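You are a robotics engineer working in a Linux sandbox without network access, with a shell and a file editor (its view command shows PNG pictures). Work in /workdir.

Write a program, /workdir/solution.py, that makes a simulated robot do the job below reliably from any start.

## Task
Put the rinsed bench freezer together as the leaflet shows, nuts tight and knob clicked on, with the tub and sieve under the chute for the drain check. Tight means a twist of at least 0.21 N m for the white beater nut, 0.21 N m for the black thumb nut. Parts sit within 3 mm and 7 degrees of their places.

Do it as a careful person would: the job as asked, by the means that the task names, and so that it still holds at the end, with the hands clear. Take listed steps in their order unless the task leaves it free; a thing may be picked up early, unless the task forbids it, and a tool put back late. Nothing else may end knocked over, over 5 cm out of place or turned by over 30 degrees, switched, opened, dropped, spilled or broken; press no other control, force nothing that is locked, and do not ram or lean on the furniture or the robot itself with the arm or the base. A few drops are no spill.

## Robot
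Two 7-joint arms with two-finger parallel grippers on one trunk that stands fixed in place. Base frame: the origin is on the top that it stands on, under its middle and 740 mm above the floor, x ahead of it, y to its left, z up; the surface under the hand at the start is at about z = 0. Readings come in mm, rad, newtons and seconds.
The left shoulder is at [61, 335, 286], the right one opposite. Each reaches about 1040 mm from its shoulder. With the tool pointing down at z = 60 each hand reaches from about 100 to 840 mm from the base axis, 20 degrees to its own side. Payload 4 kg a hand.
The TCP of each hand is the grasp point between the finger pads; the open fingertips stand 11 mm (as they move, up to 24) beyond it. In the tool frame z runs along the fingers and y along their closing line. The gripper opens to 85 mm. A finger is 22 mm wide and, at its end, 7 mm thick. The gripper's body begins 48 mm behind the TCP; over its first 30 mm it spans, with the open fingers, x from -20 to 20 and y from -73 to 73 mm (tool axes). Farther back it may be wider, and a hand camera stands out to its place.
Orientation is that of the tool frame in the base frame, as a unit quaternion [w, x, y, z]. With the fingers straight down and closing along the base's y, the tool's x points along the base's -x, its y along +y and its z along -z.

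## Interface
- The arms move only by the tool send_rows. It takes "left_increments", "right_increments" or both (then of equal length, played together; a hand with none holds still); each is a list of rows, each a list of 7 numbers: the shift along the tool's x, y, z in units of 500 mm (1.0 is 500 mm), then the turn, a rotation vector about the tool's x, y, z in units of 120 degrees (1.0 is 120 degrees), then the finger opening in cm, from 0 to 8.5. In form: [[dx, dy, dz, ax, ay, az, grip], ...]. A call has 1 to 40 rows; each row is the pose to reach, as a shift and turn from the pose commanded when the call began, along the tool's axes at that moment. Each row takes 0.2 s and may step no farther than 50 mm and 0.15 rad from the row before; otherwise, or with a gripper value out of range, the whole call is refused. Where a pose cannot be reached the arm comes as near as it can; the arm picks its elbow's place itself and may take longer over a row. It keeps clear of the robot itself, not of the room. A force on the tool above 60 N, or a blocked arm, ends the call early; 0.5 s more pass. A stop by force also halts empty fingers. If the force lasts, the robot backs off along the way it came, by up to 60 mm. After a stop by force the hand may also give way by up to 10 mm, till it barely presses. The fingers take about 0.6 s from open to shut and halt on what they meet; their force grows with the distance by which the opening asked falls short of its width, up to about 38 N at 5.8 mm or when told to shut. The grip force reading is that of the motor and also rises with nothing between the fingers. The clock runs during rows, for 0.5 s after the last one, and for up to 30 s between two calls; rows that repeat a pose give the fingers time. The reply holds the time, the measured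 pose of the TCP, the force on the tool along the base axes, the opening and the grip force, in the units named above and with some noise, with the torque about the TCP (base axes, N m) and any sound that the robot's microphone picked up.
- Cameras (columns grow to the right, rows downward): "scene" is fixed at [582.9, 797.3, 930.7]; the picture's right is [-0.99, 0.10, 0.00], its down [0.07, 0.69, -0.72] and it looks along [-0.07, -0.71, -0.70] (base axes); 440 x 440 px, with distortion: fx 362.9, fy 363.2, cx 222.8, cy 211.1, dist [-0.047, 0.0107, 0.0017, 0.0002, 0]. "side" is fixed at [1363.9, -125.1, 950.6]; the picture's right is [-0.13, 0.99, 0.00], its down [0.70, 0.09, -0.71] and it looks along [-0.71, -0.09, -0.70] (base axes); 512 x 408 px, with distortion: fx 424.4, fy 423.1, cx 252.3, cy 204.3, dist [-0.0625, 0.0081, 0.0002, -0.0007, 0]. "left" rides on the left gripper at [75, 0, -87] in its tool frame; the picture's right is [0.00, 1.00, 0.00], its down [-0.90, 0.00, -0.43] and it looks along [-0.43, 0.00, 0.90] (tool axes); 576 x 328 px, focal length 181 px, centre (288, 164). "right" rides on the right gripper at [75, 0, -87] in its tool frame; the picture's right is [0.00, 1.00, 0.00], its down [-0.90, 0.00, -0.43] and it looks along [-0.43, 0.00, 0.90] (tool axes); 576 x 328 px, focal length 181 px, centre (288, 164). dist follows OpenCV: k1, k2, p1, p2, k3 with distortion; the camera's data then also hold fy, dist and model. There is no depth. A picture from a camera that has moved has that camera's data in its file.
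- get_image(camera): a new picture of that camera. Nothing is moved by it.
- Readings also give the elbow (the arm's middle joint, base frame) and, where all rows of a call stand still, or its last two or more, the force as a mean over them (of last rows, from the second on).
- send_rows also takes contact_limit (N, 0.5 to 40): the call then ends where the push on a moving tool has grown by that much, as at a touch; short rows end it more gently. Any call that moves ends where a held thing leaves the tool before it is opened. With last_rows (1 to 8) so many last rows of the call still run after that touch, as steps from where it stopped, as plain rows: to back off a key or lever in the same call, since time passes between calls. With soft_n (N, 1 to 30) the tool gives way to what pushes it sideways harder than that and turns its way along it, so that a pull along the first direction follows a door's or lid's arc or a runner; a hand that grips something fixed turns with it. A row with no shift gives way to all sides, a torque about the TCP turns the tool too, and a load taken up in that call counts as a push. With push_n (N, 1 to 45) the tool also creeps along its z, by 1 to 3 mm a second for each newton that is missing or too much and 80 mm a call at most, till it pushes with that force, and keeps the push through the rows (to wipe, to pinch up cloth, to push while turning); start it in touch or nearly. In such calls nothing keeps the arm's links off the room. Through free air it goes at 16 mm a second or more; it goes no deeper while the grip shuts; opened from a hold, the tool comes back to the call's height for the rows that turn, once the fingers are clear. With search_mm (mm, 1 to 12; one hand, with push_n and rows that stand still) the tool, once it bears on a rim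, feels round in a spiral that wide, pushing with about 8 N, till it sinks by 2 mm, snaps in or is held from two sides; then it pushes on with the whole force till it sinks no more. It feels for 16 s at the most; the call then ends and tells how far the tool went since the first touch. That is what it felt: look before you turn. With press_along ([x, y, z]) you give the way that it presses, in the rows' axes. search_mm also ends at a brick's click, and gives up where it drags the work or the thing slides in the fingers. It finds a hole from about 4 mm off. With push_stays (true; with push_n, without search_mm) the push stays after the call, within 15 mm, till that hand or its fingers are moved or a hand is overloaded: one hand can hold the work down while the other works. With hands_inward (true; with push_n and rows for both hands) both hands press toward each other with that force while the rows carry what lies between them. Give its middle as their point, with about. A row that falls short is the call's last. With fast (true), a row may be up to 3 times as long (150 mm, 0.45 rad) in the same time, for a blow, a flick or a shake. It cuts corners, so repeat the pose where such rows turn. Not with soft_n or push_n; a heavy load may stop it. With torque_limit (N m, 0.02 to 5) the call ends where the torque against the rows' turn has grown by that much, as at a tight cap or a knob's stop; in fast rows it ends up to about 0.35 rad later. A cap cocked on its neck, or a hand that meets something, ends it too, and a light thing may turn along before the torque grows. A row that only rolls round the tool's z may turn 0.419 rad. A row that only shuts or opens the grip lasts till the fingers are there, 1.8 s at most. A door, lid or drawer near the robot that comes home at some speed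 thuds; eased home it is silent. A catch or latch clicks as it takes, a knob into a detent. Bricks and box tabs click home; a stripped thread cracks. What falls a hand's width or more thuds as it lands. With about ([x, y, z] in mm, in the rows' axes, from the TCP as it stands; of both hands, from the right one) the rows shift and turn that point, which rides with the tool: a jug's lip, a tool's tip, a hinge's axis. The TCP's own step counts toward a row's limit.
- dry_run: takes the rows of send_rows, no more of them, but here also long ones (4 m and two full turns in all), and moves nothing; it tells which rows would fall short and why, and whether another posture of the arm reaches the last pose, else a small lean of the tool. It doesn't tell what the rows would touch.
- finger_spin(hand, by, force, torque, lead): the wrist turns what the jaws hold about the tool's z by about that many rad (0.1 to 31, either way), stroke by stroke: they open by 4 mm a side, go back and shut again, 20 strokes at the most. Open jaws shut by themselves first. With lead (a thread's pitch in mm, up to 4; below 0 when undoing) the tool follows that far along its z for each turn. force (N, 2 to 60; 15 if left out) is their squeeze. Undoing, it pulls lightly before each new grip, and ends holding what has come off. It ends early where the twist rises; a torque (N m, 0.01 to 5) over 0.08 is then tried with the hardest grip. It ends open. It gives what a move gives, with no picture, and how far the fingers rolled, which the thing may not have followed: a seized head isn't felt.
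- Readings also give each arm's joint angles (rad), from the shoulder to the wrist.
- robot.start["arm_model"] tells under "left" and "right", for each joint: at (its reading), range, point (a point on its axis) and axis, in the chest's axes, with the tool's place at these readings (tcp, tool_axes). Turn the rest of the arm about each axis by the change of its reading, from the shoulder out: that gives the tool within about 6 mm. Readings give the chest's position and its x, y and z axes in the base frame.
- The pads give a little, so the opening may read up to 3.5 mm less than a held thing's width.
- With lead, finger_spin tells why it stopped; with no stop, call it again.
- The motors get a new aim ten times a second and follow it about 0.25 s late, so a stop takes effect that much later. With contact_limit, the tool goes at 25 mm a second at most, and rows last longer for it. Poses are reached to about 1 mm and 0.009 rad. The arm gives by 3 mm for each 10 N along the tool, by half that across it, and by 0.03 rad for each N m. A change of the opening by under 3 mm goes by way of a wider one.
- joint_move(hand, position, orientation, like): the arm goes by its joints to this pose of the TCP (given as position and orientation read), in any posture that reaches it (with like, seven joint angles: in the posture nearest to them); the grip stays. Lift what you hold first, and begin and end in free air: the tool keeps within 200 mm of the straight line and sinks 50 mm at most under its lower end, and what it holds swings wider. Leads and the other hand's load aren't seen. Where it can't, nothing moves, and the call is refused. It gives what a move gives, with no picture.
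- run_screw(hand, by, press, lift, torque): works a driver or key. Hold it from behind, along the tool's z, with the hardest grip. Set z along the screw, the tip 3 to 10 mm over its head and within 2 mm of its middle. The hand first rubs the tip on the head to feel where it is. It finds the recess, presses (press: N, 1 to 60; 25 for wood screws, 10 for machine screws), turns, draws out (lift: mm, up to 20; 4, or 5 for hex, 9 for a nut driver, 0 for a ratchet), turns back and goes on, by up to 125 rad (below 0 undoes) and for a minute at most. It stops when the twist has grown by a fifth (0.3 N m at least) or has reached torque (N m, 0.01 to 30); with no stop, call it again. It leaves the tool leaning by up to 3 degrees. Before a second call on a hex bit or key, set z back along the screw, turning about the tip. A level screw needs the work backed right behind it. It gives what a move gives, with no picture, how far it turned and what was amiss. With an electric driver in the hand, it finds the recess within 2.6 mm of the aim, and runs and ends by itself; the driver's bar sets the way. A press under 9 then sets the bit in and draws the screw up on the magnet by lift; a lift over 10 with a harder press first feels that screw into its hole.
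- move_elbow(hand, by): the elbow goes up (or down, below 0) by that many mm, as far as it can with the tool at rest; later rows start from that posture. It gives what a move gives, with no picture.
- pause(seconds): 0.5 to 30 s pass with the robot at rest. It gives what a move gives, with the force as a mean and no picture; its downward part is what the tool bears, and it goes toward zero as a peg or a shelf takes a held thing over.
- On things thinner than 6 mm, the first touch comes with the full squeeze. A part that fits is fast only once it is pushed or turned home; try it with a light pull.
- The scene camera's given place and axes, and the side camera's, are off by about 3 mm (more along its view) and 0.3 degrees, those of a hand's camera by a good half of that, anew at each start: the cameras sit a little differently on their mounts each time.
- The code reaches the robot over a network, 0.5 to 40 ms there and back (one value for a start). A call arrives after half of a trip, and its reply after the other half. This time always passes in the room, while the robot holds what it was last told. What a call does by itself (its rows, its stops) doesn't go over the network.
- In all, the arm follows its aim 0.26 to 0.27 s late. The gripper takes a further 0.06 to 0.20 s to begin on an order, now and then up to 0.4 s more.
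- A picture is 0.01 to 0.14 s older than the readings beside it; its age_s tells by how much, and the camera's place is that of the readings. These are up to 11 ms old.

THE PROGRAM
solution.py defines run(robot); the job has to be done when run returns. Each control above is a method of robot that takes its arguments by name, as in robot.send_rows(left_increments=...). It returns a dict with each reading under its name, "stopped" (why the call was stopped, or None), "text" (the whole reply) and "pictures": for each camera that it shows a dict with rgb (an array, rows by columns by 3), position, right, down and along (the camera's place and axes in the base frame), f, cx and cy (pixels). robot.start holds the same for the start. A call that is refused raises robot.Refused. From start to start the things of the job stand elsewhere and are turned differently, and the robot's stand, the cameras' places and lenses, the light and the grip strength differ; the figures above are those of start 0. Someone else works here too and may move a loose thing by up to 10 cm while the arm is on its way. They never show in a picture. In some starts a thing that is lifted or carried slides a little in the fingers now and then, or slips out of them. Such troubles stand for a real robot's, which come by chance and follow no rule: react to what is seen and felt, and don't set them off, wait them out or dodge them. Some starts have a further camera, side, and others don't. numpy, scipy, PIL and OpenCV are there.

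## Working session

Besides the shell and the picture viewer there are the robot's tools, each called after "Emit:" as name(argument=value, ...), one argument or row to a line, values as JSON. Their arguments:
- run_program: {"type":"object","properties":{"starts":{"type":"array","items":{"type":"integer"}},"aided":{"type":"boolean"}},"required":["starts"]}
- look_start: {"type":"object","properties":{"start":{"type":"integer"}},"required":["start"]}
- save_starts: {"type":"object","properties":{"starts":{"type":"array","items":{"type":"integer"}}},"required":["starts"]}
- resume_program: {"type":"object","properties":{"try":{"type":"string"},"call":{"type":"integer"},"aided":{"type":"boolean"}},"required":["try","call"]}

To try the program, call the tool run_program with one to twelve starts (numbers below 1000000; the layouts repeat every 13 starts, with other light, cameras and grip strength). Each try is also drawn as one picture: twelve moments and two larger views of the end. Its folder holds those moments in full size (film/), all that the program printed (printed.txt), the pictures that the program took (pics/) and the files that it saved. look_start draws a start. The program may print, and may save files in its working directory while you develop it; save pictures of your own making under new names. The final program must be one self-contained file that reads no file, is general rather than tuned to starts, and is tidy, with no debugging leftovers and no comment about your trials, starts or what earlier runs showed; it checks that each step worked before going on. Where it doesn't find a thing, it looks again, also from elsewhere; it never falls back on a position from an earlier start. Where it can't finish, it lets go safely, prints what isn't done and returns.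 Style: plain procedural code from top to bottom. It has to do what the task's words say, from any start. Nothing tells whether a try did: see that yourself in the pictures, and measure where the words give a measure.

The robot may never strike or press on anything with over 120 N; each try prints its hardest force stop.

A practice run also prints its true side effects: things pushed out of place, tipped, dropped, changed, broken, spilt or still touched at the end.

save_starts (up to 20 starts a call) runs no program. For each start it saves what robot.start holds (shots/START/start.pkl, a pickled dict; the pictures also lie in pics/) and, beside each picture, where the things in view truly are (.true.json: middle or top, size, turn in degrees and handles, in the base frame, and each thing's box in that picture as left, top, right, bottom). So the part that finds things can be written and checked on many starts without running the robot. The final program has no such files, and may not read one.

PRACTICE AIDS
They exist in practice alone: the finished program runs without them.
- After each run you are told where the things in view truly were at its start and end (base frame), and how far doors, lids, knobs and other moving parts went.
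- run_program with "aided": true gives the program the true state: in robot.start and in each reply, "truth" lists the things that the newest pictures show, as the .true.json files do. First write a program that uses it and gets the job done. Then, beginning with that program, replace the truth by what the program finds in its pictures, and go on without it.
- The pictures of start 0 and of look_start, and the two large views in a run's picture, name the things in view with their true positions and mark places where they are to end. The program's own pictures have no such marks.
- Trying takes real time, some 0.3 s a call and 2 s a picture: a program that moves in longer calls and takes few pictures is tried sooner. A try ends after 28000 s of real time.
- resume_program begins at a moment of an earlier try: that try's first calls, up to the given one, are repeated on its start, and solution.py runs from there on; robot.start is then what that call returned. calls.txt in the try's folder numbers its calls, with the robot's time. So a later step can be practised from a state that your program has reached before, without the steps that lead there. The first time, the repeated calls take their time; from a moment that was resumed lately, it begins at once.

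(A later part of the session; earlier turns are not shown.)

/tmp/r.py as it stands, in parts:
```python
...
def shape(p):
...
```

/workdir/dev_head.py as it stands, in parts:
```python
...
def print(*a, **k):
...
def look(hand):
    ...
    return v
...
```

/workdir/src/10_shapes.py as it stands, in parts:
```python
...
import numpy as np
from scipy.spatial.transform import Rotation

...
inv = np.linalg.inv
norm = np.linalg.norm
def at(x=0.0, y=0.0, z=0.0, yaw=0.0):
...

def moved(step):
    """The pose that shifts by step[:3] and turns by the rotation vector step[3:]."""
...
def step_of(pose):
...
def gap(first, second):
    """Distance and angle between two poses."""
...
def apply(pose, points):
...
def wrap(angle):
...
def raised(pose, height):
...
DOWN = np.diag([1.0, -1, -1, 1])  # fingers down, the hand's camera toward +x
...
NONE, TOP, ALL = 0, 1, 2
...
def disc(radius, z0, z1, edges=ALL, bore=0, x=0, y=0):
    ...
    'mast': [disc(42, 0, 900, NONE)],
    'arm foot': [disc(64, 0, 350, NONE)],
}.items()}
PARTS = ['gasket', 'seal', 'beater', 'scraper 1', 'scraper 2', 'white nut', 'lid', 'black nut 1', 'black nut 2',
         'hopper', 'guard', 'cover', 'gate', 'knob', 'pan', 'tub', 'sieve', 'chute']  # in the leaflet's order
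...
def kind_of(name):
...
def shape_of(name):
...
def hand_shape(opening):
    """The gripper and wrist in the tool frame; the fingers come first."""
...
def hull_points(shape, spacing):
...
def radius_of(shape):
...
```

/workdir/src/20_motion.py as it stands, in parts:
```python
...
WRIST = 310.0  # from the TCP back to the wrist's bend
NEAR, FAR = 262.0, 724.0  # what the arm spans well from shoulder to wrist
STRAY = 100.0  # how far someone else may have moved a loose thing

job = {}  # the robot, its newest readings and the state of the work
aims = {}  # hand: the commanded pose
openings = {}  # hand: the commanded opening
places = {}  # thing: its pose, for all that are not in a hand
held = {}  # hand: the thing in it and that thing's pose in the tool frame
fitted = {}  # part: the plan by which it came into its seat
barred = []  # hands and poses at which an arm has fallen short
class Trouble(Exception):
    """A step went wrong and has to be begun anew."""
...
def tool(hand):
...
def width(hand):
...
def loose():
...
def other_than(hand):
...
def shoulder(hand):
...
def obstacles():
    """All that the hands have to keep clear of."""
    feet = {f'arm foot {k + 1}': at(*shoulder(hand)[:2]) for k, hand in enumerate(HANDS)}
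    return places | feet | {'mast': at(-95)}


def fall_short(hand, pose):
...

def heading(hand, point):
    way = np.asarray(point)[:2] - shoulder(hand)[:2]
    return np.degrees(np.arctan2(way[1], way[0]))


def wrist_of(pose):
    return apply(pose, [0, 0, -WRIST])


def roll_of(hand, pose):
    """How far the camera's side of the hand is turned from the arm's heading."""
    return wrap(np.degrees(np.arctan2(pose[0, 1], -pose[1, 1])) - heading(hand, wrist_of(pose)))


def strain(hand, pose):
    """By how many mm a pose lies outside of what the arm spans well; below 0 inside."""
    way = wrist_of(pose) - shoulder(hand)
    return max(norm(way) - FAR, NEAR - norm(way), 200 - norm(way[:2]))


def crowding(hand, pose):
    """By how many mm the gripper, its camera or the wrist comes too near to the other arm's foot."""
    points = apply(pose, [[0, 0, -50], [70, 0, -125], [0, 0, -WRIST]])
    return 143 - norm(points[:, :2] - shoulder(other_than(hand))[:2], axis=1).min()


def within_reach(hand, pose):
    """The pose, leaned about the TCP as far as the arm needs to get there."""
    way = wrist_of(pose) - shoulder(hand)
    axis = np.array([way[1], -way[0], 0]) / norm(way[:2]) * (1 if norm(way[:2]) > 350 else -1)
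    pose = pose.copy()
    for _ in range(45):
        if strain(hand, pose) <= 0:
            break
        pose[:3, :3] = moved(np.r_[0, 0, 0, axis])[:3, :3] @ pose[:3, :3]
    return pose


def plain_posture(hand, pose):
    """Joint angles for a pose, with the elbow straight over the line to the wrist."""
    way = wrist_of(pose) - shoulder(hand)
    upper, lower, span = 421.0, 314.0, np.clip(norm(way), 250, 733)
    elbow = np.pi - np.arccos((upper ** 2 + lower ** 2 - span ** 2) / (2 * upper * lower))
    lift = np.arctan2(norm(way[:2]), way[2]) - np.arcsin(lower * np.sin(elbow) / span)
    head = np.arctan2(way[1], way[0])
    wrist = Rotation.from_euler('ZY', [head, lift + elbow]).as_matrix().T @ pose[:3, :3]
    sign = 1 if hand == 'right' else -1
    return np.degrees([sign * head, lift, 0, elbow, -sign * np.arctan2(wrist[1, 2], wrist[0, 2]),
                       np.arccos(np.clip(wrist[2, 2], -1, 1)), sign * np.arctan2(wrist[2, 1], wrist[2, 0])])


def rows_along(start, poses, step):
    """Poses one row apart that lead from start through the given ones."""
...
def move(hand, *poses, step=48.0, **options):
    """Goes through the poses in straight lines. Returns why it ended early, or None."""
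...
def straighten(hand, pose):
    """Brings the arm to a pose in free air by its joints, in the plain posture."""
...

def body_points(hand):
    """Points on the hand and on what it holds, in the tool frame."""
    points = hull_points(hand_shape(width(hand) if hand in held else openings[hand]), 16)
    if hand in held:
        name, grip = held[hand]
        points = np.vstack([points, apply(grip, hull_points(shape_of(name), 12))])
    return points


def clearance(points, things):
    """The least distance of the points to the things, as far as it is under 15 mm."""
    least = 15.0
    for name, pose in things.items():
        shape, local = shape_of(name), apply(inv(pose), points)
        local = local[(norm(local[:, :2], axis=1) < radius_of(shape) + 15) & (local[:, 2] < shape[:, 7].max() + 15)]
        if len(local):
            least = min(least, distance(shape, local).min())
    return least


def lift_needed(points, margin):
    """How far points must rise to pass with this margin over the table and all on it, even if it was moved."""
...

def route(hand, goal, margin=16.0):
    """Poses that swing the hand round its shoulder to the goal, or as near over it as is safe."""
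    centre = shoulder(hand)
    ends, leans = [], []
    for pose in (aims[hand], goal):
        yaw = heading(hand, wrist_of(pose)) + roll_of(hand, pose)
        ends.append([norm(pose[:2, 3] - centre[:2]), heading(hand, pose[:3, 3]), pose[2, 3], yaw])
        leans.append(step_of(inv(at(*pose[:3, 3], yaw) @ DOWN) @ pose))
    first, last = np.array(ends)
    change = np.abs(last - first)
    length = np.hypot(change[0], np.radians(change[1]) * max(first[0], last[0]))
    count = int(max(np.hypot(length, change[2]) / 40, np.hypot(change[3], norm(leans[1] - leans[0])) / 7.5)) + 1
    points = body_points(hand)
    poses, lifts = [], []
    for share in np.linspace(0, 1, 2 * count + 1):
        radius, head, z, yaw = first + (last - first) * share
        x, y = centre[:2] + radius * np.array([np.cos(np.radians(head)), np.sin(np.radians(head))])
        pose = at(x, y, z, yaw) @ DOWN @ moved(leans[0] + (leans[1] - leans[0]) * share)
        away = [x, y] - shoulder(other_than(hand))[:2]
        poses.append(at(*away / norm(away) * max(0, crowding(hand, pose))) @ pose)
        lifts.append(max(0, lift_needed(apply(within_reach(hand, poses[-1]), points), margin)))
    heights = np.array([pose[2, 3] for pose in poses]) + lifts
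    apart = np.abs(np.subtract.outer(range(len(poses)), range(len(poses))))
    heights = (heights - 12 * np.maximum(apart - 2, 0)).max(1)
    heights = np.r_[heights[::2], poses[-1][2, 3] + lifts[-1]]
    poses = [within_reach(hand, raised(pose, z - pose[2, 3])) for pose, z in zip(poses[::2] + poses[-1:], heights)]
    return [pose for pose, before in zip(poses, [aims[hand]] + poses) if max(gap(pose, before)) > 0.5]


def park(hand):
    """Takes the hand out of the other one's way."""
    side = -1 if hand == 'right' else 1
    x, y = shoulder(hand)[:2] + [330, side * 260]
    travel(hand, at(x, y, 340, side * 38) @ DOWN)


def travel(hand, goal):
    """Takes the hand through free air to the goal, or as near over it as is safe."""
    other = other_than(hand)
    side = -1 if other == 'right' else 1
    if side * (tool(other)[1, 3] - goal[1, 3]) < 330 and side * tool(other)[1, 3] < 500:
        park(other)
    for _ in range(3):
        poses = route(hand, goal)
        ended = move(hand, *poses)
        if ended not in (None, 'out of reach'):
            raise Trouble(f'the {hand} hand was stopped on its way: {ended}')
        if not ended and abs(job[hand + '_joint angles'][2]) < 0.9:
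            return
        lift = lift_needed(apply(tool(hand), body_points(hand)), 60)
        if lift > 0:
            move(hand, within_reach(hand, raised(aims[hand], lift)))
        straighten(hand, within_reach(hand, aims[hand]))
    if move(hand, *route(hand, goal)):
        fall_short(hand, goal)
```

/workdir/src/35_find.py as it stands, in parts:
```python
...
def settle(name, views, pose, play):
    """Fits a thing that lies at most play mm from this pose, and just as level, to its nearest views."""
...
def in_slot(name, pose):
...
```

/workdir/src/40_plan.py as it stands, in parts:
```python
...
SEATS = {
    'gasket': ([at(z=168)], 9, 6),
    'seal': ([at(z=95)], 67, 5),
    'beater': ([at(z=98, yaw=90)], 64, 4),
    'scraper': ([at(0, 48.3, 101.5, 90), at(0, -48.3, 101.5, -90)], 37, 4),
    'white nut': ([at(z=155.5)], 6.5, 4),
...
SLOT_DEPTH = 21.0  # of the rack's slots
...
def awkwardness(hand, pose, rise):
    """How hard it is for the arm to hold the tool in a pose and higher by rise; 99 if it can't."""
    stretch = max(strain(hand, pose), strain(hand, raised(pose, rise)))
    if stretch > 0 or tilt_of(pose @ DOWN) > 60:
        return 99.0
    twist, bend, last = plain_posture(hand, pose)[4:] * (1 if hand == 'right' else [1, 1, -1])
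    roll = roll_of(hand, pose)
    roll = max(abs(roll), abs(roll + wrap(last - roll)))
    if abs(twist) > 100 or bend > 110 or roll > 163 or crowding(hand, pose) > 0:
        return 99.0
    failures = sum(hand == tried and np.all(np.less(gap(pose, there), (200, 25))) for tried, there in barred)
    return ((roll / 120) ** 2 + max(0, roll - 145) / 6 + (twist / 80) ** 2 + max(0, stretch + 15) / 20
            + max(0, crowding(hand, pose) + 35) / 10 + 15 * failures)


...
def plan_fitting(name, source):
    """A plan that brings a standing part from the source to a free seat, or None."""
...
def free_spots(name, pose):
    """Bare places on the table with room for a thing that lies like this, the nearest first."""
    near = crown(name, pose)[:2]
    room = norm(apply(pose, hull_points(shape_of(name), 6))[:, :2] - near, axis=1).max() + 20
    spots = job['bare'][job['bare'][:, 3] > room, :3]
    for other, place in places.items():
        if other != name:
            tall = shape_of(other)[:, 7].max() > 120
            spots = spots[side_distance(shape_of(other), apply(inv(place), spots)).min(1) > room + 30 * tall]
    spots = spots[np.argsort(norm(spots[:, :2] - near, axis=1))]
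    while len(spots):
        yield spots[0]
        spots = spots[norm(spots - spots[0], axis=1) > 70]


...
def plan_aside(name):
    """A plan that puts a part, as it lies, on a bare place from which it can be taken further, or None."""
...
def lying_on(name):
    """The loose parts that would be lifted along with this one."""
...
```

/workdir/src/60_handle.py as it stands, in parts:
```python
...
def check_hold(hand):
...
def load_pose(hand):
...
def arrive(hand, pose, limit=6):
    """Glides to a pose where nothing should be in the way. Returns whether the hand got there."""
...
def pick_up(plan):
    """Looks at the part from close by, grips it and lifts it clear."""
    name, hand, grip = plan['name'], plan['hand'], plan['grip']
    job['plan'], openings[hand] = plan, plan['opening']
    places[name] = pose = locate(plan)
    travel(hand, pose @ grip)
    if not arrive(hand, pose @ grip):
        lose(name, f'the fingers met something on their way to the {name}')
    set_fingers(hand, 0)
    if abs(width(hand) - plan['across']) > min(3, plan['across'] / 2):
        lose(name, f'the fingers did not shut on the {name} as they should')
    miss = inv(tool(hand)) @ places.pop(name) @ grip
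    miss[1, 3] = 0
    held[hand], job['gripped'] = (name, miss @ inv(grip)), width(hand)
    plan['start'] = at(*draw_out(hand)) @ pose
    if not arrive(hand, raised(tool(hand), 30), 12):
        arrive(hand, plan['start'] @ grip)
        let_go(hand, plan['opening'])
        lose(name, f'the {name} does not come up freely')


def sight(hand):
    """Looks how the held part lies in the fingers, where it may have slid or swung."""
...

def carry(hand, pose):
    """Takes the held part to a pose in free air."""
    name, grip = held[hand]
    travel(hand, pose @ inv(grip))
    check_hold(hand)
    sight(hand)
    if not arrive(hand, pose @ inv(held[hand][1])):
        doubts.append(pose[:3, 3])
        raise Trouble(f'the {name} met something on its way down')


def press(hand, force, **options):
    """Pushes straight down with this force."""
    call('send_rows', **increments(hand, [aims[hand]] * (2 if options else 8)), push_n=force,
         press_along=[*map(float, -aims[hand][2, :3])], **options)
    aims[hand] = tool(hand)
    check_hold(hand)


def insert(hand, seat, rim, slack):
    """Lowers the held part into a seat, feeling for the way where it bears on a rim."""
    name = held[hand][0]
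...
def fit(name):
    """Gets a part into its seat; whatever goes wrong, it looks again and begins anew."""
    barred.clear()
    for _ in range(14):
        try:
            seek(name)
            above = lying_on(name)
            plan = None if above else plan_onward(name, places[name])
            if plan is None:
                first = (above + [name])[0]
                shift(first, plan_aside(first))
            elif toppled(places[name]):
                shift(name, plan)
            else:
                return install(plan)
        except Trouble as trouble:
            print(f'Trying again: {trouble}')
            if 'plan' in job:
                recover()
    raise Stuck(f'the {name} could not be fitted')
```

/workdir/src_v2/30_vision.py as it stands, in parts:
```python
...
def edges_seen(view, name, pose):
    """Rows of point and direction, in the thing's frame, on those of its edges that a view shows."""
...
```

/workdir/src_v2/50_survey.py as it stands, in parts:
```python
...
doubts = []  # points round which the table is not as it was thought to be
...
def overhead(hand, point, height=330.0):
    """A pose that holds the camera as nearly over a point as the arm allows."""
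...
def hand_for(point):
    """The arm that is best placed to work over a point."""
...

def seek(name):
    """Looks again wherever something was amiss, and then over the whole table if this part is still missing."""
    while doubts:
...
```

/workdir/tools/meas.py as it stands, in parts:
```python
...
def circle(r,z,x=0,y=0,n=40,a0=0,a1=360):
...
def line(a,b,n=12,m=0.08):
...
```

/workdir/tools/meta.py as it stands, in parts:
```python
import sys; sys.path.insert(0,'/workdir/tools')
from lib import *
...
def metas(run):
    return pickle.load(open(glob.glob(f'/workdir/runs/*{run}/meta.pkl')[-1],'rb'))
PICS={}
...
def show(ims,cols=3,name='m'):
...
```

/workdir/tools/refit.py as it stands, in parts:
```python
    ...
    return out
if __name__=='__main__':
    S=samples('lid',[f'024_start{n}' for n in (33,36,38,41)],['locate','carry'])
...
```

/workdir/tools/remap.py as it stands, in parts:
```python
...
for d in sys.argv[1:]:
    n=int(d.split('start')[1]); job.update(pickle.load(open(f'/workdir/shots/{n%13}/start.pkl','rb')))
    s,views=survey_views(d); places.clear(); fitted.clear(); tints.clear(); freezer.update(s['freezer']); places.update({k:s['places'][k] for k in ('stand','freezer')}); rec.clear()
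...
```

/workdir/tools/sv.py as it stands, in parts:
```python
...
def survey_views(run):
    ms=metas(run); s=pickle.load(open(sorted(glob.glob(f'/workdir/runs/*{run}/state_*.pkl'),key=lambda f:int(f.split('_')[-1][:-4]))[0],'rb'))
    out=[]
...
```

```bash
cd /workdir; python3 - <<'E'
def sub(f,a,b,n=1):
    s=open(f).read(); assert s.count(a)>=1,(f,a); open(f,'w').write(s.replace(a,b) if n==0 else s.replace(a,b,n))
def between(f,a,b,new):
    s=open(f).read(); i=s.index(a); j=s.index(b,i) if b else len(s); open(f,'w').write(s[:i]+new+s[j:])
f='src/10_shapes.py'
sub(f,"from scipy.spatial","from scipy.sparse import csr_matrix\nfrom scipy.sparse.csgraph import dijkstra\nfrom scipy.spatial")
sub(f,"disc(64, 0, 350, NONE)","disc(64, 0, 900, NONE)")
f='src/20_motion.py'
sub(f,"STRAY = 100.0","MAST = np.array([-95.0, 0.0])  # where the trunk rises\nSTRAY = 100.0")
sub(f,"{'mast': at(-95)}","{'mast': at(*MAST)}")
between(f,"def heading(","def plain_posture(",'''def heading(hand, point):
    way = np.asarray(point)[..., :2] - shoulder(hand)[:2]
    return np.degrees(np.arctan2(way[..., 1], way[..., 0]))


def wrist_of(pose):
    return apply(pose, [0, 0, -WRIST])


def roll_of(hand, pose):
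    """How far the camera's side of the hand is turned from the arm's heading."""
    return wrap(np.degrees(np.arctan2(pose[0, 1], -pose[1, 1])) - heading(hand, wrist_of(pose)))


def attitude_of(hand, pose):
    """The tool's yaw, counted on from the arm's heading, and its lean as a rotation vector."""
    yaw = heading(hand, wrist_of(pose)) + roll_of(hand, pose)
    return np.r_[yaw, step_of(inv(at(yaw=yaw) @ DOWN) @ pose)[3:]]


def posed(point, attitude):
    return at(*point, attitude[0]) @ DOWN @ moved(np.r_[0, 0, 0, attitude[1:]])


def strain(hand, wrist):
    """By how many mm the wrist lies outside of what the arm spans well; below 0 inside."""
    way = wrist - shoulder(hand)
    return np.max([norm(way, axis=-1) - FAR, NEAR - norm(way, axis=-1), 200 - norm(way[..., :2], axis=-1)], 0)


def crowding(hand, pose):
    """By how many mm the hand comes too near to the other arm's foot or the trunk, and the way from there."""
    points = apply(pose, [[0, 0, -50], [70, 0, -125], [0, 0, -WRIST]])[:, :2]
    ways = np.vstack([points - shoulder(other_than(hand))[:2], points - MAST])
    depths = np.repeat([143, 120], 3) - norm(ways, axis=1)
    return depths.max(), ways[depths.argmax()] / norm(ways[depths.argmax()])


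def within_reach(hand, pose):
    """The pose, leaned about the TCP as far as the arm needs to get there."""
    way = wrist_of(pose) - shoulder(hand)
    axis = np.array([way[1], -way[0], 0]) / norm(way[:2]) * (1 if norm(way[:2]) > 350 else -1)
    pose = pose.copy()
    for _ in range(45):
        if strain(hand, wrist_of(pose)) <= 0:
            break
        pose[:3, :3] = moved(np.r_[0, 0, 0, axis])[:3, :3] @ pose[:3, :3]
    return pose


''')
between(f,"def body_points(","def clearance(",'''def body_points(hand):
    """Points on the hand and on what it holds, in the tool frame."""
    points = hull_points(hand_shape(width(hand) if hand in held else openings[hand]), 16)
    if hand in held:
        name, grip = held[hand]
        points = np.vstack([points, apply(grip, hull_points(shape_of(name), 12))])
    return points


''')
between(f,"def route(","def park(",'''def ramped(heights, slope, lead):
    """A profile of heights that reaches each of the given ones some steps early and leaves it as late."""
    apart = np.abs(np.subtract.outer(range(len(heights)), range(len(heights))))
    return (heights - slope * np.maximum(apart - lead, 0)).max(1)


def route(hand, goal, margin=16.0):
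    """Poses that swing the hand round its shoulder to the goal, or as near over it as is safe."""
    centre, points = shoulder(hand)[:2], body_points(hand)
    first, last = (np.r_[norm(pose[:2, 3] - centre), heading(hand, pose[:3, 3]), pose[2, 3], attitude_of(hand, pose)]
                   for pose in (aims[hand], goal))
    change = np.abs(last - first)
    length = norm([change[0], np.radians(change[1]) * max(first[0], last[0]), change[2]])
    poses, heights = [], []
    for radius, head, z, *attitude in np.linspace(first, last, 2 * int(max(length / 40, norm(change[3:]) / 7.5)) + 3):
        pose = posed(apply(at(*centre, z, head), [radius, 0, 0]), attitude)
        depth, way = crowding(hand, within_reach(hand, pose))
        poses.append(at(*way * max(0, depth)) @ pose)
        heights.append(z + max(0, lift_needed(apply(within_reach(hand, poses[-1]), points), margin)))
    heights = np.r_[ramped(heights, 12, 2)[::2], heights[-1]]
    poses = [within_reach(hand, raised(pose, z - pose[2, 3])) for pose, z in zip(poses[::2] + poses[-1:], heights)]
    return [pose for pose, before in zip(poses, [aims[hand]] + poses) if max(gap(pose, before)) > 0.5]


''')
between(f,"def travel(",None,'''def make_room(hand, goal):
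    """Parks the other hand if it is in this one's way."""
    other = other_than(hand)
    side = -1 if other == 'right' else 1
    if side * (tool(other)[1, 3] - goal[1, 3]) < 330 and side * tool(other)[1, 3] < 500:
        park(other)


def travel(hand, goal):
    """Takes the hand through free air to the goal, or as near over it as is safe."""
    make_room(hand, goal)
    for _ in range(3):
        ended = move(hand, *route(hand, goal))
        if ended not in (None, 'out of reach'):
            raise Trouble(f'the {hand} hand was stopped on its way: {ended}')
        if not ended and abs(job[hand + '_joint angles'][2]) < 0.9:
            return
        ahead = at(60 * (aims[hand][0, 3] < 250))
        lift = max(lift_needed(apply(shift @ aims[hand], body_points(hand)), 60) for shift in (at(), ahead))
        for shift in (at(z=max(lift, 0)), ahead):
            move(hand, within_reach(hand, shift @ aims[hand]), contact_limit=10 if shift is ahead else 40)
        straighten(hand, within_reach(hand, aims[hand]))
    if move(hand, *route(hand, goal)):
        fall_short(hand, goal)


# ---------------------------------------------------------------- the way for a held part
# A part is carried low and over the bare table where it can be, so that it does not fall far.

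CELL = 8.0  # of the grid on which the way is sought
BORDER = 40  # cells round that grid over which the hand may still reach


def relief(corner, cells):
    """The height of what stands on each cell of a level grid."""
    heights = np.zeros(cells, np.float32)
    for name, pose in obstacles().items():
        for prism in shape_of(name):
            points = apply(pose, hull_points([prism], 8))
            hull = cv2.convexHull(((points[:, :2] - corner) / CELL).round().astype(np.int32)[:, ::-1])
            heights = np.maximum(heights, cv2.fillConvexPoly(0 * heights, hull, points[:, 2].max()))
    return heights


def brush(radius):
    half = int(radius / CELL)
    return np.uint8(np.hypot(*np.mgrid[-half:half + 1, -half:half + 1]) * CELL <= radius)


def cheapest_path(heights, risks, start, goal):
    """The cells, each as turn, row and column, that lead from start to goal with the least risk."""
    here = np.arange(risks.size).reshape(risks.shape)
    risks[:, [0, -1]] = risks[:, :, [0, -1]] = 1e7
    steps = [(1, 0, 0)] + [(0, i, j) for i in (-1, 0, 1) for j in (-1, 0, 1) if i or j]
    there = np.array([np.roll(here, np.negative(step), (0, 1, 2)) for step in steps])
    lengths = norm(np.multiply(steps, [30, CELL, CELL]), axis=1)[:, None, None, None]
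    costs = (lengths + 0.4 * np.abs(heights.flat[there] - heights)) * (risks.flat[there] + risks)
    graph = csr_matrix((costs.ravel(), (np.tile(here.ravel(), len(steps)), there.ravel())), (here.size,) * 2)
    before = dijkstra(graph, indices=here[start], return_predecessors=True)[1]
    path = [here[goal]]
    while path[-1] != here[start]:
        path.append(before[path[-1]])
    return np.unravel_index(path[::-1], here.shape)


def doorway(hand, pose, spots):
    """Of spots where the held part has room, the nearest from which it gets to this tool pose in a straight line."""
    points, things = apply(pose, body_points(hand)), obstacles()
    shifts = spots - (pose @ held[hand][1])[:3, 3]
    shifts[..., 2] = shifts[..., 2].clip(0)
    room = min(4, clearance(points, things)) - 0.5
    for cell in zip(*np.unravel_index(norm(shifts * [1, 1, 2], axis=2).argsort(None)[:300], spots.shape[:2])):
        if all(clearance(points + share * shifts[cell], things) > room for share in np.linspace(0.1, 1, 8)):
            return cell
    return np.unravel_index(norm(shifts[..., :2], axis=2).argmin(), spots.shape[:2])


def low_route(hand, goal):
    """Tool poses that bring the held part from near where it is to near the goal."""
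    name, grip = held[hand]
    ends = np.array([(pose @ grip)[:3, 3] for pose in (aims[hand], goal)])
    corner = ends.min(0)[:2] - 18 * CELL
    rows, columns = cells = (np.ptp(ends[:, :2], axis=0) / CELL).astype(int) + 38
    grid = corner + CELL * np.dstack(np.mgrid[:rows, :columns])
    ground = relief(corner - BORDER * CELL, cells + 2 * BORDER)
    grown, under = cv2.dilate(ground, brush(20)), brush(radius_of(shape_of(name)) + 12)
    hazard = (20 + 80 * (cv2.dilate(ground, under) > 0) - cv2.erode(ground, under))[BORDER:-BORDER, BORDER:-BORDER]
    load = hull_points(shape_of(name), 16)
    points = np.vstack([body_points(hand)] + [apply(grip, load * [share, share, 1]) for share in (0.3, 0.6)])
    first, last = attitude_of(hand, aims[hand]), attitude_of(hand, goal)
    turns, spots, risks = [], [], []
    for attitude in np.linspace(first, last, int(norm(last - first) / 15) + 2):
        turn = posed(-apply(posed((0, 0, 0), attitude), grip[:3, 3]), attitude)
        body = apply(turn, points)
        offsets = (body[:, :2] / CELL).round().astype(int).clip(-BORDER, BORDER) + BORDER
        heights = np.max([grown[i:i + rows, j:j + columns] - z for (i, j), z in zip(offsets, body[:, 2])], 0) + 14
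        turns.append(turn)
        spots.append(np.dstack([grid, heights]))
        wrists = spots[-1] + wrist_of(turn)
        excess = np.maximum(strain(hand, wrists), np.abs(attitude[0] - heading(hand, wrists)) - 160)
        risks.append(heights + hazard + 100 * excess.clip(0))
    spots = np.array(spots)
    path = cheapest_path(spots[..., 2], np.array(risks), (0, *doorway(hand, aims[hand], spots[0])),
                         (len(turns) - 1, *doorway(hand, goal, spots[-1])))
    way = spots[path]
    way[[0, -1], 2] = np.maximum(way[[0, -1], 2], ends[:, 2])
    way = np.vstack([way[:1], np.c_[way[:, :2], ramped(way[:, 2], 30, 1)][np.r_[0:len(way):2, -1]], way[-1:]])
    return [at(*point) @ turns[k] for point, k in zip(way, np.r_[0, path[0][::2], -1, -1])]
''')
f='src/40_plan.py'
sub(f,"max(strain(hand, pose), strain(hand, raised(pose, rise)))","strain(hand, wrist_of(pose) + [[0, 0, 0], [0, 0, rise]]).max()")
sub(f,"    if abs(twist) > 100 or bend > 110 or roll > 163 or crowding(hand, pose) > 0:","    crowded = crowding(hand, pose)[0]\n    if abs(twist) > 100 or bend > 110 or roll > 163 or crowded > 0:")
sub(f,"crowding(hand, pose) + 35","crowded + 35")
sub(f,"spots = job['bare'][job['bare'][:, 3] > room, :3]","spots = job['bare'][(job['bare'][:, 3] > room) & (job['bare'][:, 0] > 100), :3]")
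f='src/60_handle.py'
between(f,"def carry(","def press(",'''def carry(hand, pose):
    """Takes the held part to a pose in free air, most gently where it begins and ends."""
    name, grip = held[hand]
    first, *poses = low_route(hand, pose @ inv(grip))
    if not arrive(hand, first):
        doubts.append(first[:3, 3])
        raise Trouble(f'the {name} met something on its way up')
    ended = move(hand, *poses)
    check_hold(hand)
    if ended == 'out of reach':
        travel(hand, poses[-1])
    elif ended:
        doubts.append(load_pose(hand)[:3, 3])
        raise Trouble(f'the {name} was stopped on its way: {ended}')
    sight(hand)
    if not arrive(hand, pose @ inv(held[hand][1])):
        doubts.append(pose[:3, 3])
        raise Trouble(f'the {name} met something on its way down')


''')
sub(f,"    job['plan'], openings[hand] = plan, plan['opening']\n","    job['plan'], openings[hand] = plan, plan['opening']\n    make_room(hand, plan['end'])\n")
sub(f,"raised(tool(hand), 30), 12):","raised(tool(hand), 14 + SLOT_DEPTH * in_slot(name, pose)), 12):")
sub(f,"    barred.clear()\n    for _ in range(14):\n        try:\n","    barred.clear()\n    for attempt in range(14):\n        try:\n            if attempt == 0 and name in places:\n                review(name)\n")
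f='src/50_survey.py'
sub(f,"def seek(name):",'''def review(name):
    """Looks over the table between a part and the freezer for things that are no longer where they were."""
    hand = hand_for(places['freezer'][:3, 3])
    travel(hand, overhead(hand, (places[name] + places['freezer'])[:3, 3] / 2))
    view = look(hand)
    for other, pose in places.items():
        if other in ['rack'] + loose() and norm(pose[:2, 3] - view['pose'][:2, 3]) < 350:
            if len(edges_seen(view, other, pose)) > 20 and settle(other, [view], pose, 3)[1] < 0.2:
                doubts.append(pose[:3, 3])


def seek(name):''')
E
cat > tools/lr.py <<'E'
import sys; sys.path.insert(0,'/workdir/tools')
from meta import *
import lib
# draws the low routes of a whole job, planned offline
def load_state(run,first=True):
    d=glob.glob(f'/workdir/runs/*{run}')[-1]; n=int(d.split('start')[1])
    job.update(pickle.load(open(f'/workdir/shots/{n%13}/start.pkl','rb')))
    f=sorted(glob.glob(d+'/state_*.pkl'),key=lambda f:int(f.split('_')[-1][:-4]))[0] if first is True else f'{d}/state_{first}.pkl'
    s=pickle.load(open(f,'rb')); doubts[:]=s.pop('doubts',[])
    for k,v in s.items():
        if k!='job': getattr(lib,k).clear()
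        getattr(lib,k).update(v)
if __name__=='__main__':
    load_state(sys.argv[1]); ims=[]
    for name in PARTS:
        for o in lying_on(name): places[o]=plan_aside(o)['end']
        p=plan_fitting(name,places[name])
        if p is None: places[name]=plan_aside(name)['end']; p=plan_fitting(name,places[name])
        h=p['hand']; start=places.pop(name); held.clear(); held[h]=name,inv(p['grip']); job[h+'_width']=p['across']
        aims[h]=raised(p['start']@p['grip'],14+21*in_slot(name,start))
        goal=p['end']@at(0,-22*(name=='chute'),SEATS[kind_of(name)][1]+7)@p['grip']
        t=time.time(); R=low_route(h,goal); t=time.time()-t
        rows=rows_along(R[0],R[1:],48); L=np.array([(r@held[h][1])[:3,3] for r in rows]); B=body_points(h)
        fine=rows_along(R[0],R[1:],5)
        print(f"{name:12s} {t:.1f}s rows {len(rows)} in {gap(aims[h],R[0])[0]:.0f} out {gap(goal,R[-1])[0]:.0f} clear {min(clearance(apply(r,B),obstacles()) for r in fine):.0f} strain {max(strain(h,wrist_of(r)) for r in rows):.0f} z",L[::3,2].round().astype(int).tolist())
        corner=places['freezer'][:2,3]-[400,560]; g=relief(corner,(100,140)); im=np.dstack([np.uint8(np.where(g>0,90+g.clip(0,250)*.6,30))]*3); im=cv2.resize(im,None,fx=2.3,fy=2.3,interpolation=cv2.INTER_NEAREST)
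        for q in L: cv2.circle(im,tuple(((q[:2]-corner)[::-1]/8*2.3+1).astype(int).tolist()),2,(int(min(255,q[2]*1.3)),int(255-min(255,q[2]*1.3)),0),-1)
        cv2.putText(im,name,(4,14),0,0.5,(255,255,0)); ims.append(im)
        places[name]=p['end']; fitted[name]=p
    show(ims,4)
E
python3 tools/lr.py 024_start33
```

```text
gasket       0.1s rows 23 in 24 out 35 clear 14 strain -9 z [14, 92, 167, 183, 190, 190, 190, 190]
seal         0.1s rows 23 in 0 out 23 clear 14 strain -106 z [14, 14, 41, 123, 182, 192, 192, 192]
beater       0.2s rows 43 in 1 out 23 clear 14 strain -72 z [14, 14, 14, 14, 14, 14, 14, 21, 44, 112, 172, 204, 204, 192, 192]
scraper 1    0.2s rows 52 in 0 out 47 clear 14 strain -99 z [43, 22, 14, 14, 14, 14, 14, 14, 14, 14, 14, 21, 32, 122, 182, 192, 192, 192]
scraper 2    0.1s rows 35 in 1 out 47 clear 14 strain -101 z [43, 22, 14, 14, 14, 32, 122, 182, 192, 192, 192, 192]
white nut    0.1s rows 33 in 5 out 23 clear 14 strain -107 z [18, 14, 14, 14, 14, 28, 72, 152, 182, 192, 192]
lid          0.1s rows 39 in 4 out 8 clear 14 strain -57 z [14, 14, 14, 14, 14, 38, 92, 182, 214, 214, 214, 214, 214]
black nut 1  0.1s rows 35 in 4 out 7 clear 14 strain -85 z [14, 14, 21, 37, 14, 14, 14, 14, 72, 150, 214, 214]
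black nut 2  0.1s rows 41 in 6 out 7 clear 14 strain -49 z [14, 14, 14, 14, 14, 14, 42, 136, 182, 198, 198, 198, 214, 214]
hopper       0.1s rows 25 in 3 out 6 clear 14 strain -51 z [14, 14, 31, 86, 154, 183, 198, 215, 215]
guard        0.1s rows 37 in 4 out 7 clear 14 strain -61 z [14, 14, 14, 14, 14, 14, 14, 82, 152, 183, 228, 258, 258]
cover        0.1s rows 43 in 6 out 7 clear 14 strain -42 z [14, 14, 14, 14, 14, 14, 14, 14, 65, 119, 182, 183, 228, 258, 258]
gate         0.2s rows 46 in 1 out 11 clear 14 strain -126 z [43, 22, 14, 14, 14, 14, 14, 14, 14, 14, 14, 21, 29, 84, 163, 163]
knob         0.1s rows 36 in 4 out 7 clear 14 strain -12 z [14, 14, 14, 14, 14, 14, 71, 135, 182, 198, 198, 204]
pan          0.1s rows 25 in 5 out 24 clear 14 strain -122 z [14, 14, 14, 14, 15, 19, 19, 19, 19]
tub          0.1s rows 28 in 3 out 19 clear 14 strain -63 z [14, 14, 14, 14, 14, 14, 38, 38, 38, 38]
sieve        0.1s rows 31 in 19 out 16 clear 14 strain -99 z [14, 14, 14, 14, 14, 14, 14, 47, 75, 75, 75]
chute        0.1s rows 31 in 1 out 14 clear 14 strain -13 z [14, 14, 14, 14, 14, 14, 14, 27, 80, 84, 96]
```

```bash
cd /workdir && ls && wc -l src/*.py dev_head.py && cat dev_head.py && cat mk.sh opt.py optd.py
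```

```text
__pycache__
dev_head.py
ex1.py
ex2.py
ex3.py
ex4.py
ex5.py
ex6.py
ex7.py
ex7a.py
ex7b.py
ex7c.py
ex8.py
mk.sh
opt.py
optd.py
pics
runs
shots
solution.py
src
src_v1
src_v2
start0
tools
v004.pkl
v005.pkl
v007.pkl
v008.pkl
view
w004.pkl
w007.pkl
wall.pkl
  256 src/10_shapes.py
  353 src/20_motion.py
  162 src/30_vision.py
  211 src/35_find.py
  220 src/40_plan.py
  136 src/50_survey.py
  365 src/60_handle.py
   20 src/70_run.py
  126 dev_head.py
 1849 total
import pickle, time, sys, os
np.set_printoptions(suppress=True, precision=1, linewidth=200)
SKIP_SPIN = False
RESUME = None
ONLY = None
LOG = open('log.txt', 'w')
def log(*a):
    print(f"[{COUNT[0]} {job['time_s']:.0f}s]", *[round(float(x), 2) if isinstance(x, (float, np.floating)) else x for x in a], file=LOG, flush=True)
_print = print
def print(*a, **k):
    _print(*a, **k)
    if 'file' not in k: log('PRINT', *a)
NAMES = {'shaft seal': 'seal', 'lid gasket': 'gasket', 'small beater': 'beater', 'barrel lid': 'lid', 'feed hopper': 'hopper', 'finger guard': 'guard', 'hopper cover': 'cover', 'outlet gate': 'gate', 'drip pan': 'pan', 'drain tub': 'tub', 'small sieve': 'sieve', 'outlet chute': 'chute', 'white beater nut': 'white nut', 'black thumb nut': 'black nut', 'scraper': 'scraper', 'red knob': 'knob'}
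def extra(reply):
    return ' / '.join(l for l in reply['text'].split('\n') if l and not l.startswith(('left_', 'right_', 'chest', 'time_s', 'left joints', 'right joints', 'stopped', 'picture', 'Picture')))
COUNT = [0]; META = []
def who(depth=2):
    f = sys._getframe(depth); out = []
    while f and len(out) < 3:
        if f.f_code.co_name not in ('call', 'move', '<listcomp>', '<genexpr>', 'go', 'glide', 'wrapped', 'look', 'refine', 'wrap2'): out.append(f.f_code.co_name)
        f = f.f_back
    return '<'.join(out)
_call = call
def call(control, **arguments):
    COUNT[0] += 1
    reply = _call(control, **arguments)
    hand = arguments.get('hand') or ('left' if 'left_increments' in arguments else 'right' if 'right_increments' in arguments else None)
    if hand:
        opts = {k: v for k, v in arguments.items() if k in ('contact_limit', 'push_n', 'search_mm', 'by', 'torque')}
        load = ''
        if hand in held and hand in freezer:
            P = inv(freezer[hand]) @ load_pose(hand); load = f'load {P[:3, 3]} t{tilt_of(P):.0f}'
        log('   .', who(), hand[0], control[:6], opts or '', np.array(job[hand + '_position']), 'w', width(hand), 'F', np.array(job[hand + '_wrist_force']), load, (reply['stopped'] or '')[:130], extra(reply)[:200])
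    return reply
def truth_near(name, P):
    c = apply(P, [34.5 * (name == 'sieve'), 0, (shape_of(name)[:, 7].max()) / 2])
    T = [t for t in job.get('truth') or [] if NAMES.get(t['name']) == kind_of(name)]
    if not T: return ''
    t = min(T, key=lambda t: norm(c - t['centre']))
    return f"TRUE-est {np.array(t['centre']) - c} tilt {t['tilt']}" + (f" yaw {(t['yaw'] - yaw_of(P) + 90) % 180 - 90:.0f}" if kind_of(name) in PERIODS else '')
_look = look
def look(hand):
    v = _look(hand)
    META.append(dict(n=COUNT[0], hand=hand, who=who(), view={k: x for k, x in v.items() if k not in ('image', 'free')}, tool=tool(hand), width=width(hand), held=dict(held), places=dict(places), truth=job.get('truth'), name=job.get('plan', {}).get('name')))
    pickle.dump(META, open('meta.pkl', 'wb'))
    return v
_refine = refine
def refine(name, views, pose, spread, frame=None):
    new, q = _refine(name, views, pose, spread, frame)
    w = who()
    if 'find' not in w and 'freezer' not in w and '<genexpr><find' not in w:
        fr = pose if frame is None else frame
        log('  FIT', name, w, step_of(inv(fr) @ new @ inv(pose) @ fr), q, truth_near(name, new if 'locate' in w else pose))
    return new, q
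_take_stock = take_stock
def take_stock(names, *a):
    r = _take_stock(names, *a)
    for n in (a[3] if len(a) > 3 else ()): log('TRUTH', n, [(t['centre'], t['tilt'], t['yaw']) for t in job.get('truth') or [] if NAMES.get(t['name']) == kind_of(n)])
    log('STOCK', [(n, [*places[n][:2, 3].round().astype(int).tolist(), round(yaw_of(places[n])), round(tilt_of(places[n]))] if n in places else None) for n in names]); return r
_pick_up = pick_up
def pick_up(plan):
    h = plan['hand']; log('PICK', plan['name'], h, 'lean', round(tilt_of(plan['grip'] @ DOWN)), 'rolls', round(roll_of(h, plan['start'] @ plan['grip'])), round(roll_of(h, plan['end'] @ plan['grip'])), 'open', plan['opening'], plan['parting'], plan['start'][:3, 3], '->', plan['end'][:3, 3])
    _pick_up(plan)
def save_state(tag):
    pickle.dump(dict(places=places, freezer=freezer, mounts=mounts, tints=tints, held=held, openings=openings, aims=aims, fitted=fitted, doubts=doubts, job={k: job[k] for k in ('arm_model', 'bare', 'plan') if k in job}), open(f'state_{COUNT[0]}.pkl', 'wb')); log('STATE', COUNT[0], tag)
_survey = survey
def survey():
    if RESUME:
        s = pickle.load(open(f'/workdir/runs/{RESUME[0]}/state_{RESUME[1]}.pkl', 'rb')); COUNT[0] = RESUME[1]
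        s.pop('missed', None); doubts.extend(s.pop('doubts', []))
        for k, v in s.items(): globals()[k].update(v)
        call('pause', seconds=0.5)
    else:
        _survey(); log('FREEZER', step_of(freezer['right']), step_of(freezer['left'])); save_state('survey')
_fit = fit
def fit(name):
    if name in fitted or (ONLY and name not in ONLY): return
    _fit(name); save_state(name)
_spin = spin
def spin(plan, turns):
    if SKIP_SPIN:
        set_fingers(plan['hand'], 40); places[plan['name']] = plan['end']; return 4, True
    r = _spin(plan, turns); log('SPIN', plan['name'], r, plan['end'][:3, 3]); return r
_tighten = tighten
def tighten(*names):
    if not SKIP_SPIN and not (RESUME and ('hopper' if len(names) > 1 else 'lid') in fitted): _tighten(*names)
_find = find
def find(name, views, centre, span, fallen):
    r = _find(name, views, centre, span, fallen)
    if fallen: log('FOUND', name, None if r is None else step_of(r), '' if r is None else truth_near(name, r))
    return r
_glide = glide
def glide(hand, pose, limit, step=48.0):
    before = aims[hand][:3, 3] - tool(hand)[:3, 3]
    r = _glide(hand, pose, limit, step)
    if not r: RES.append((who(), *before, *(tool(hand)[:3, 3] - pose[:3, 3]))); pickle.dump(RES, open('res.pkl', 'wb'))
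    return r
RES = []

DROP = 0.0
DROPPED = set()
_move = move
def move(hand, *poses, step=48.0, **options):
    if DROP and hand in held and who().startswith('travel<carry<insert') and held[hand][0] not in DROPPED:
        name = held[hand][0]; DROPPED.add(name)
        rng = np.random.default_rng(int(abs(job['robot'].start['right_joint angles'][0] * 1e3 + job['robot'].start['left_position'][0] * 10)) * 100 + PARTS.index(name))
        if rng.random() < DROP:
            rows = rows_along(aims[hand], poses, step)[:38]
            k = int(rng.integers(0, len(rows)))
            rows = (rows + [rows[-1]] * 2)[:k + 3]
            inc = increments(hand, rows)
            for r in inc[hand + '_increments'][k:]: r[6] = min(8.5, (width(hand) + 14) / 10)
            log('DROP', name, 'row', k, 'of', len(rows_along(aims[hand], poses, step)), (rows[k] @ held[hand][1])[:3, 3], 'in freezer', (inv(freezer[hand]) @ rows[k] @ held[hand][1])[:3, 3])
            call('send_rows', **inc); aims[hand] = tool(hand); set_fingers(hand, 0); save_state('drop ' + name)
            return 'the held thing left the tool'
    return _move(hand, *poses, step=step, **options)
NEEDS = {'beater': ['scraper 1', 'scraper 2', 'white nut'], 'lid': ['black nut 1', 'black nut 2', 'hopper', 'guard', 'cover'], 'hopper': ['guard', 'cover'], 'gate': ['knob'], 'pan': ['tub', 'sieve'], 'tub': ['sieve']}
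SKIP = set()
_fit2 = fit
def fit(name):
    if name in SKIP: return
    try: _fit2(name)
    except Stuck as trouble:
        if not DROP: raise
        print('STUCK', trouble); SKIP.update(NEEDS.get(name, []))
        if 'plan' in job: recover()
#!/bin/bash
cd /workdir; cat src/[0-8]*.py dev_head.py "$@" > solution.py; python3 -m py_compile solution.py
SKIP_SPIN = True

SKIP_SPIN = True
DROP = 0.45
```

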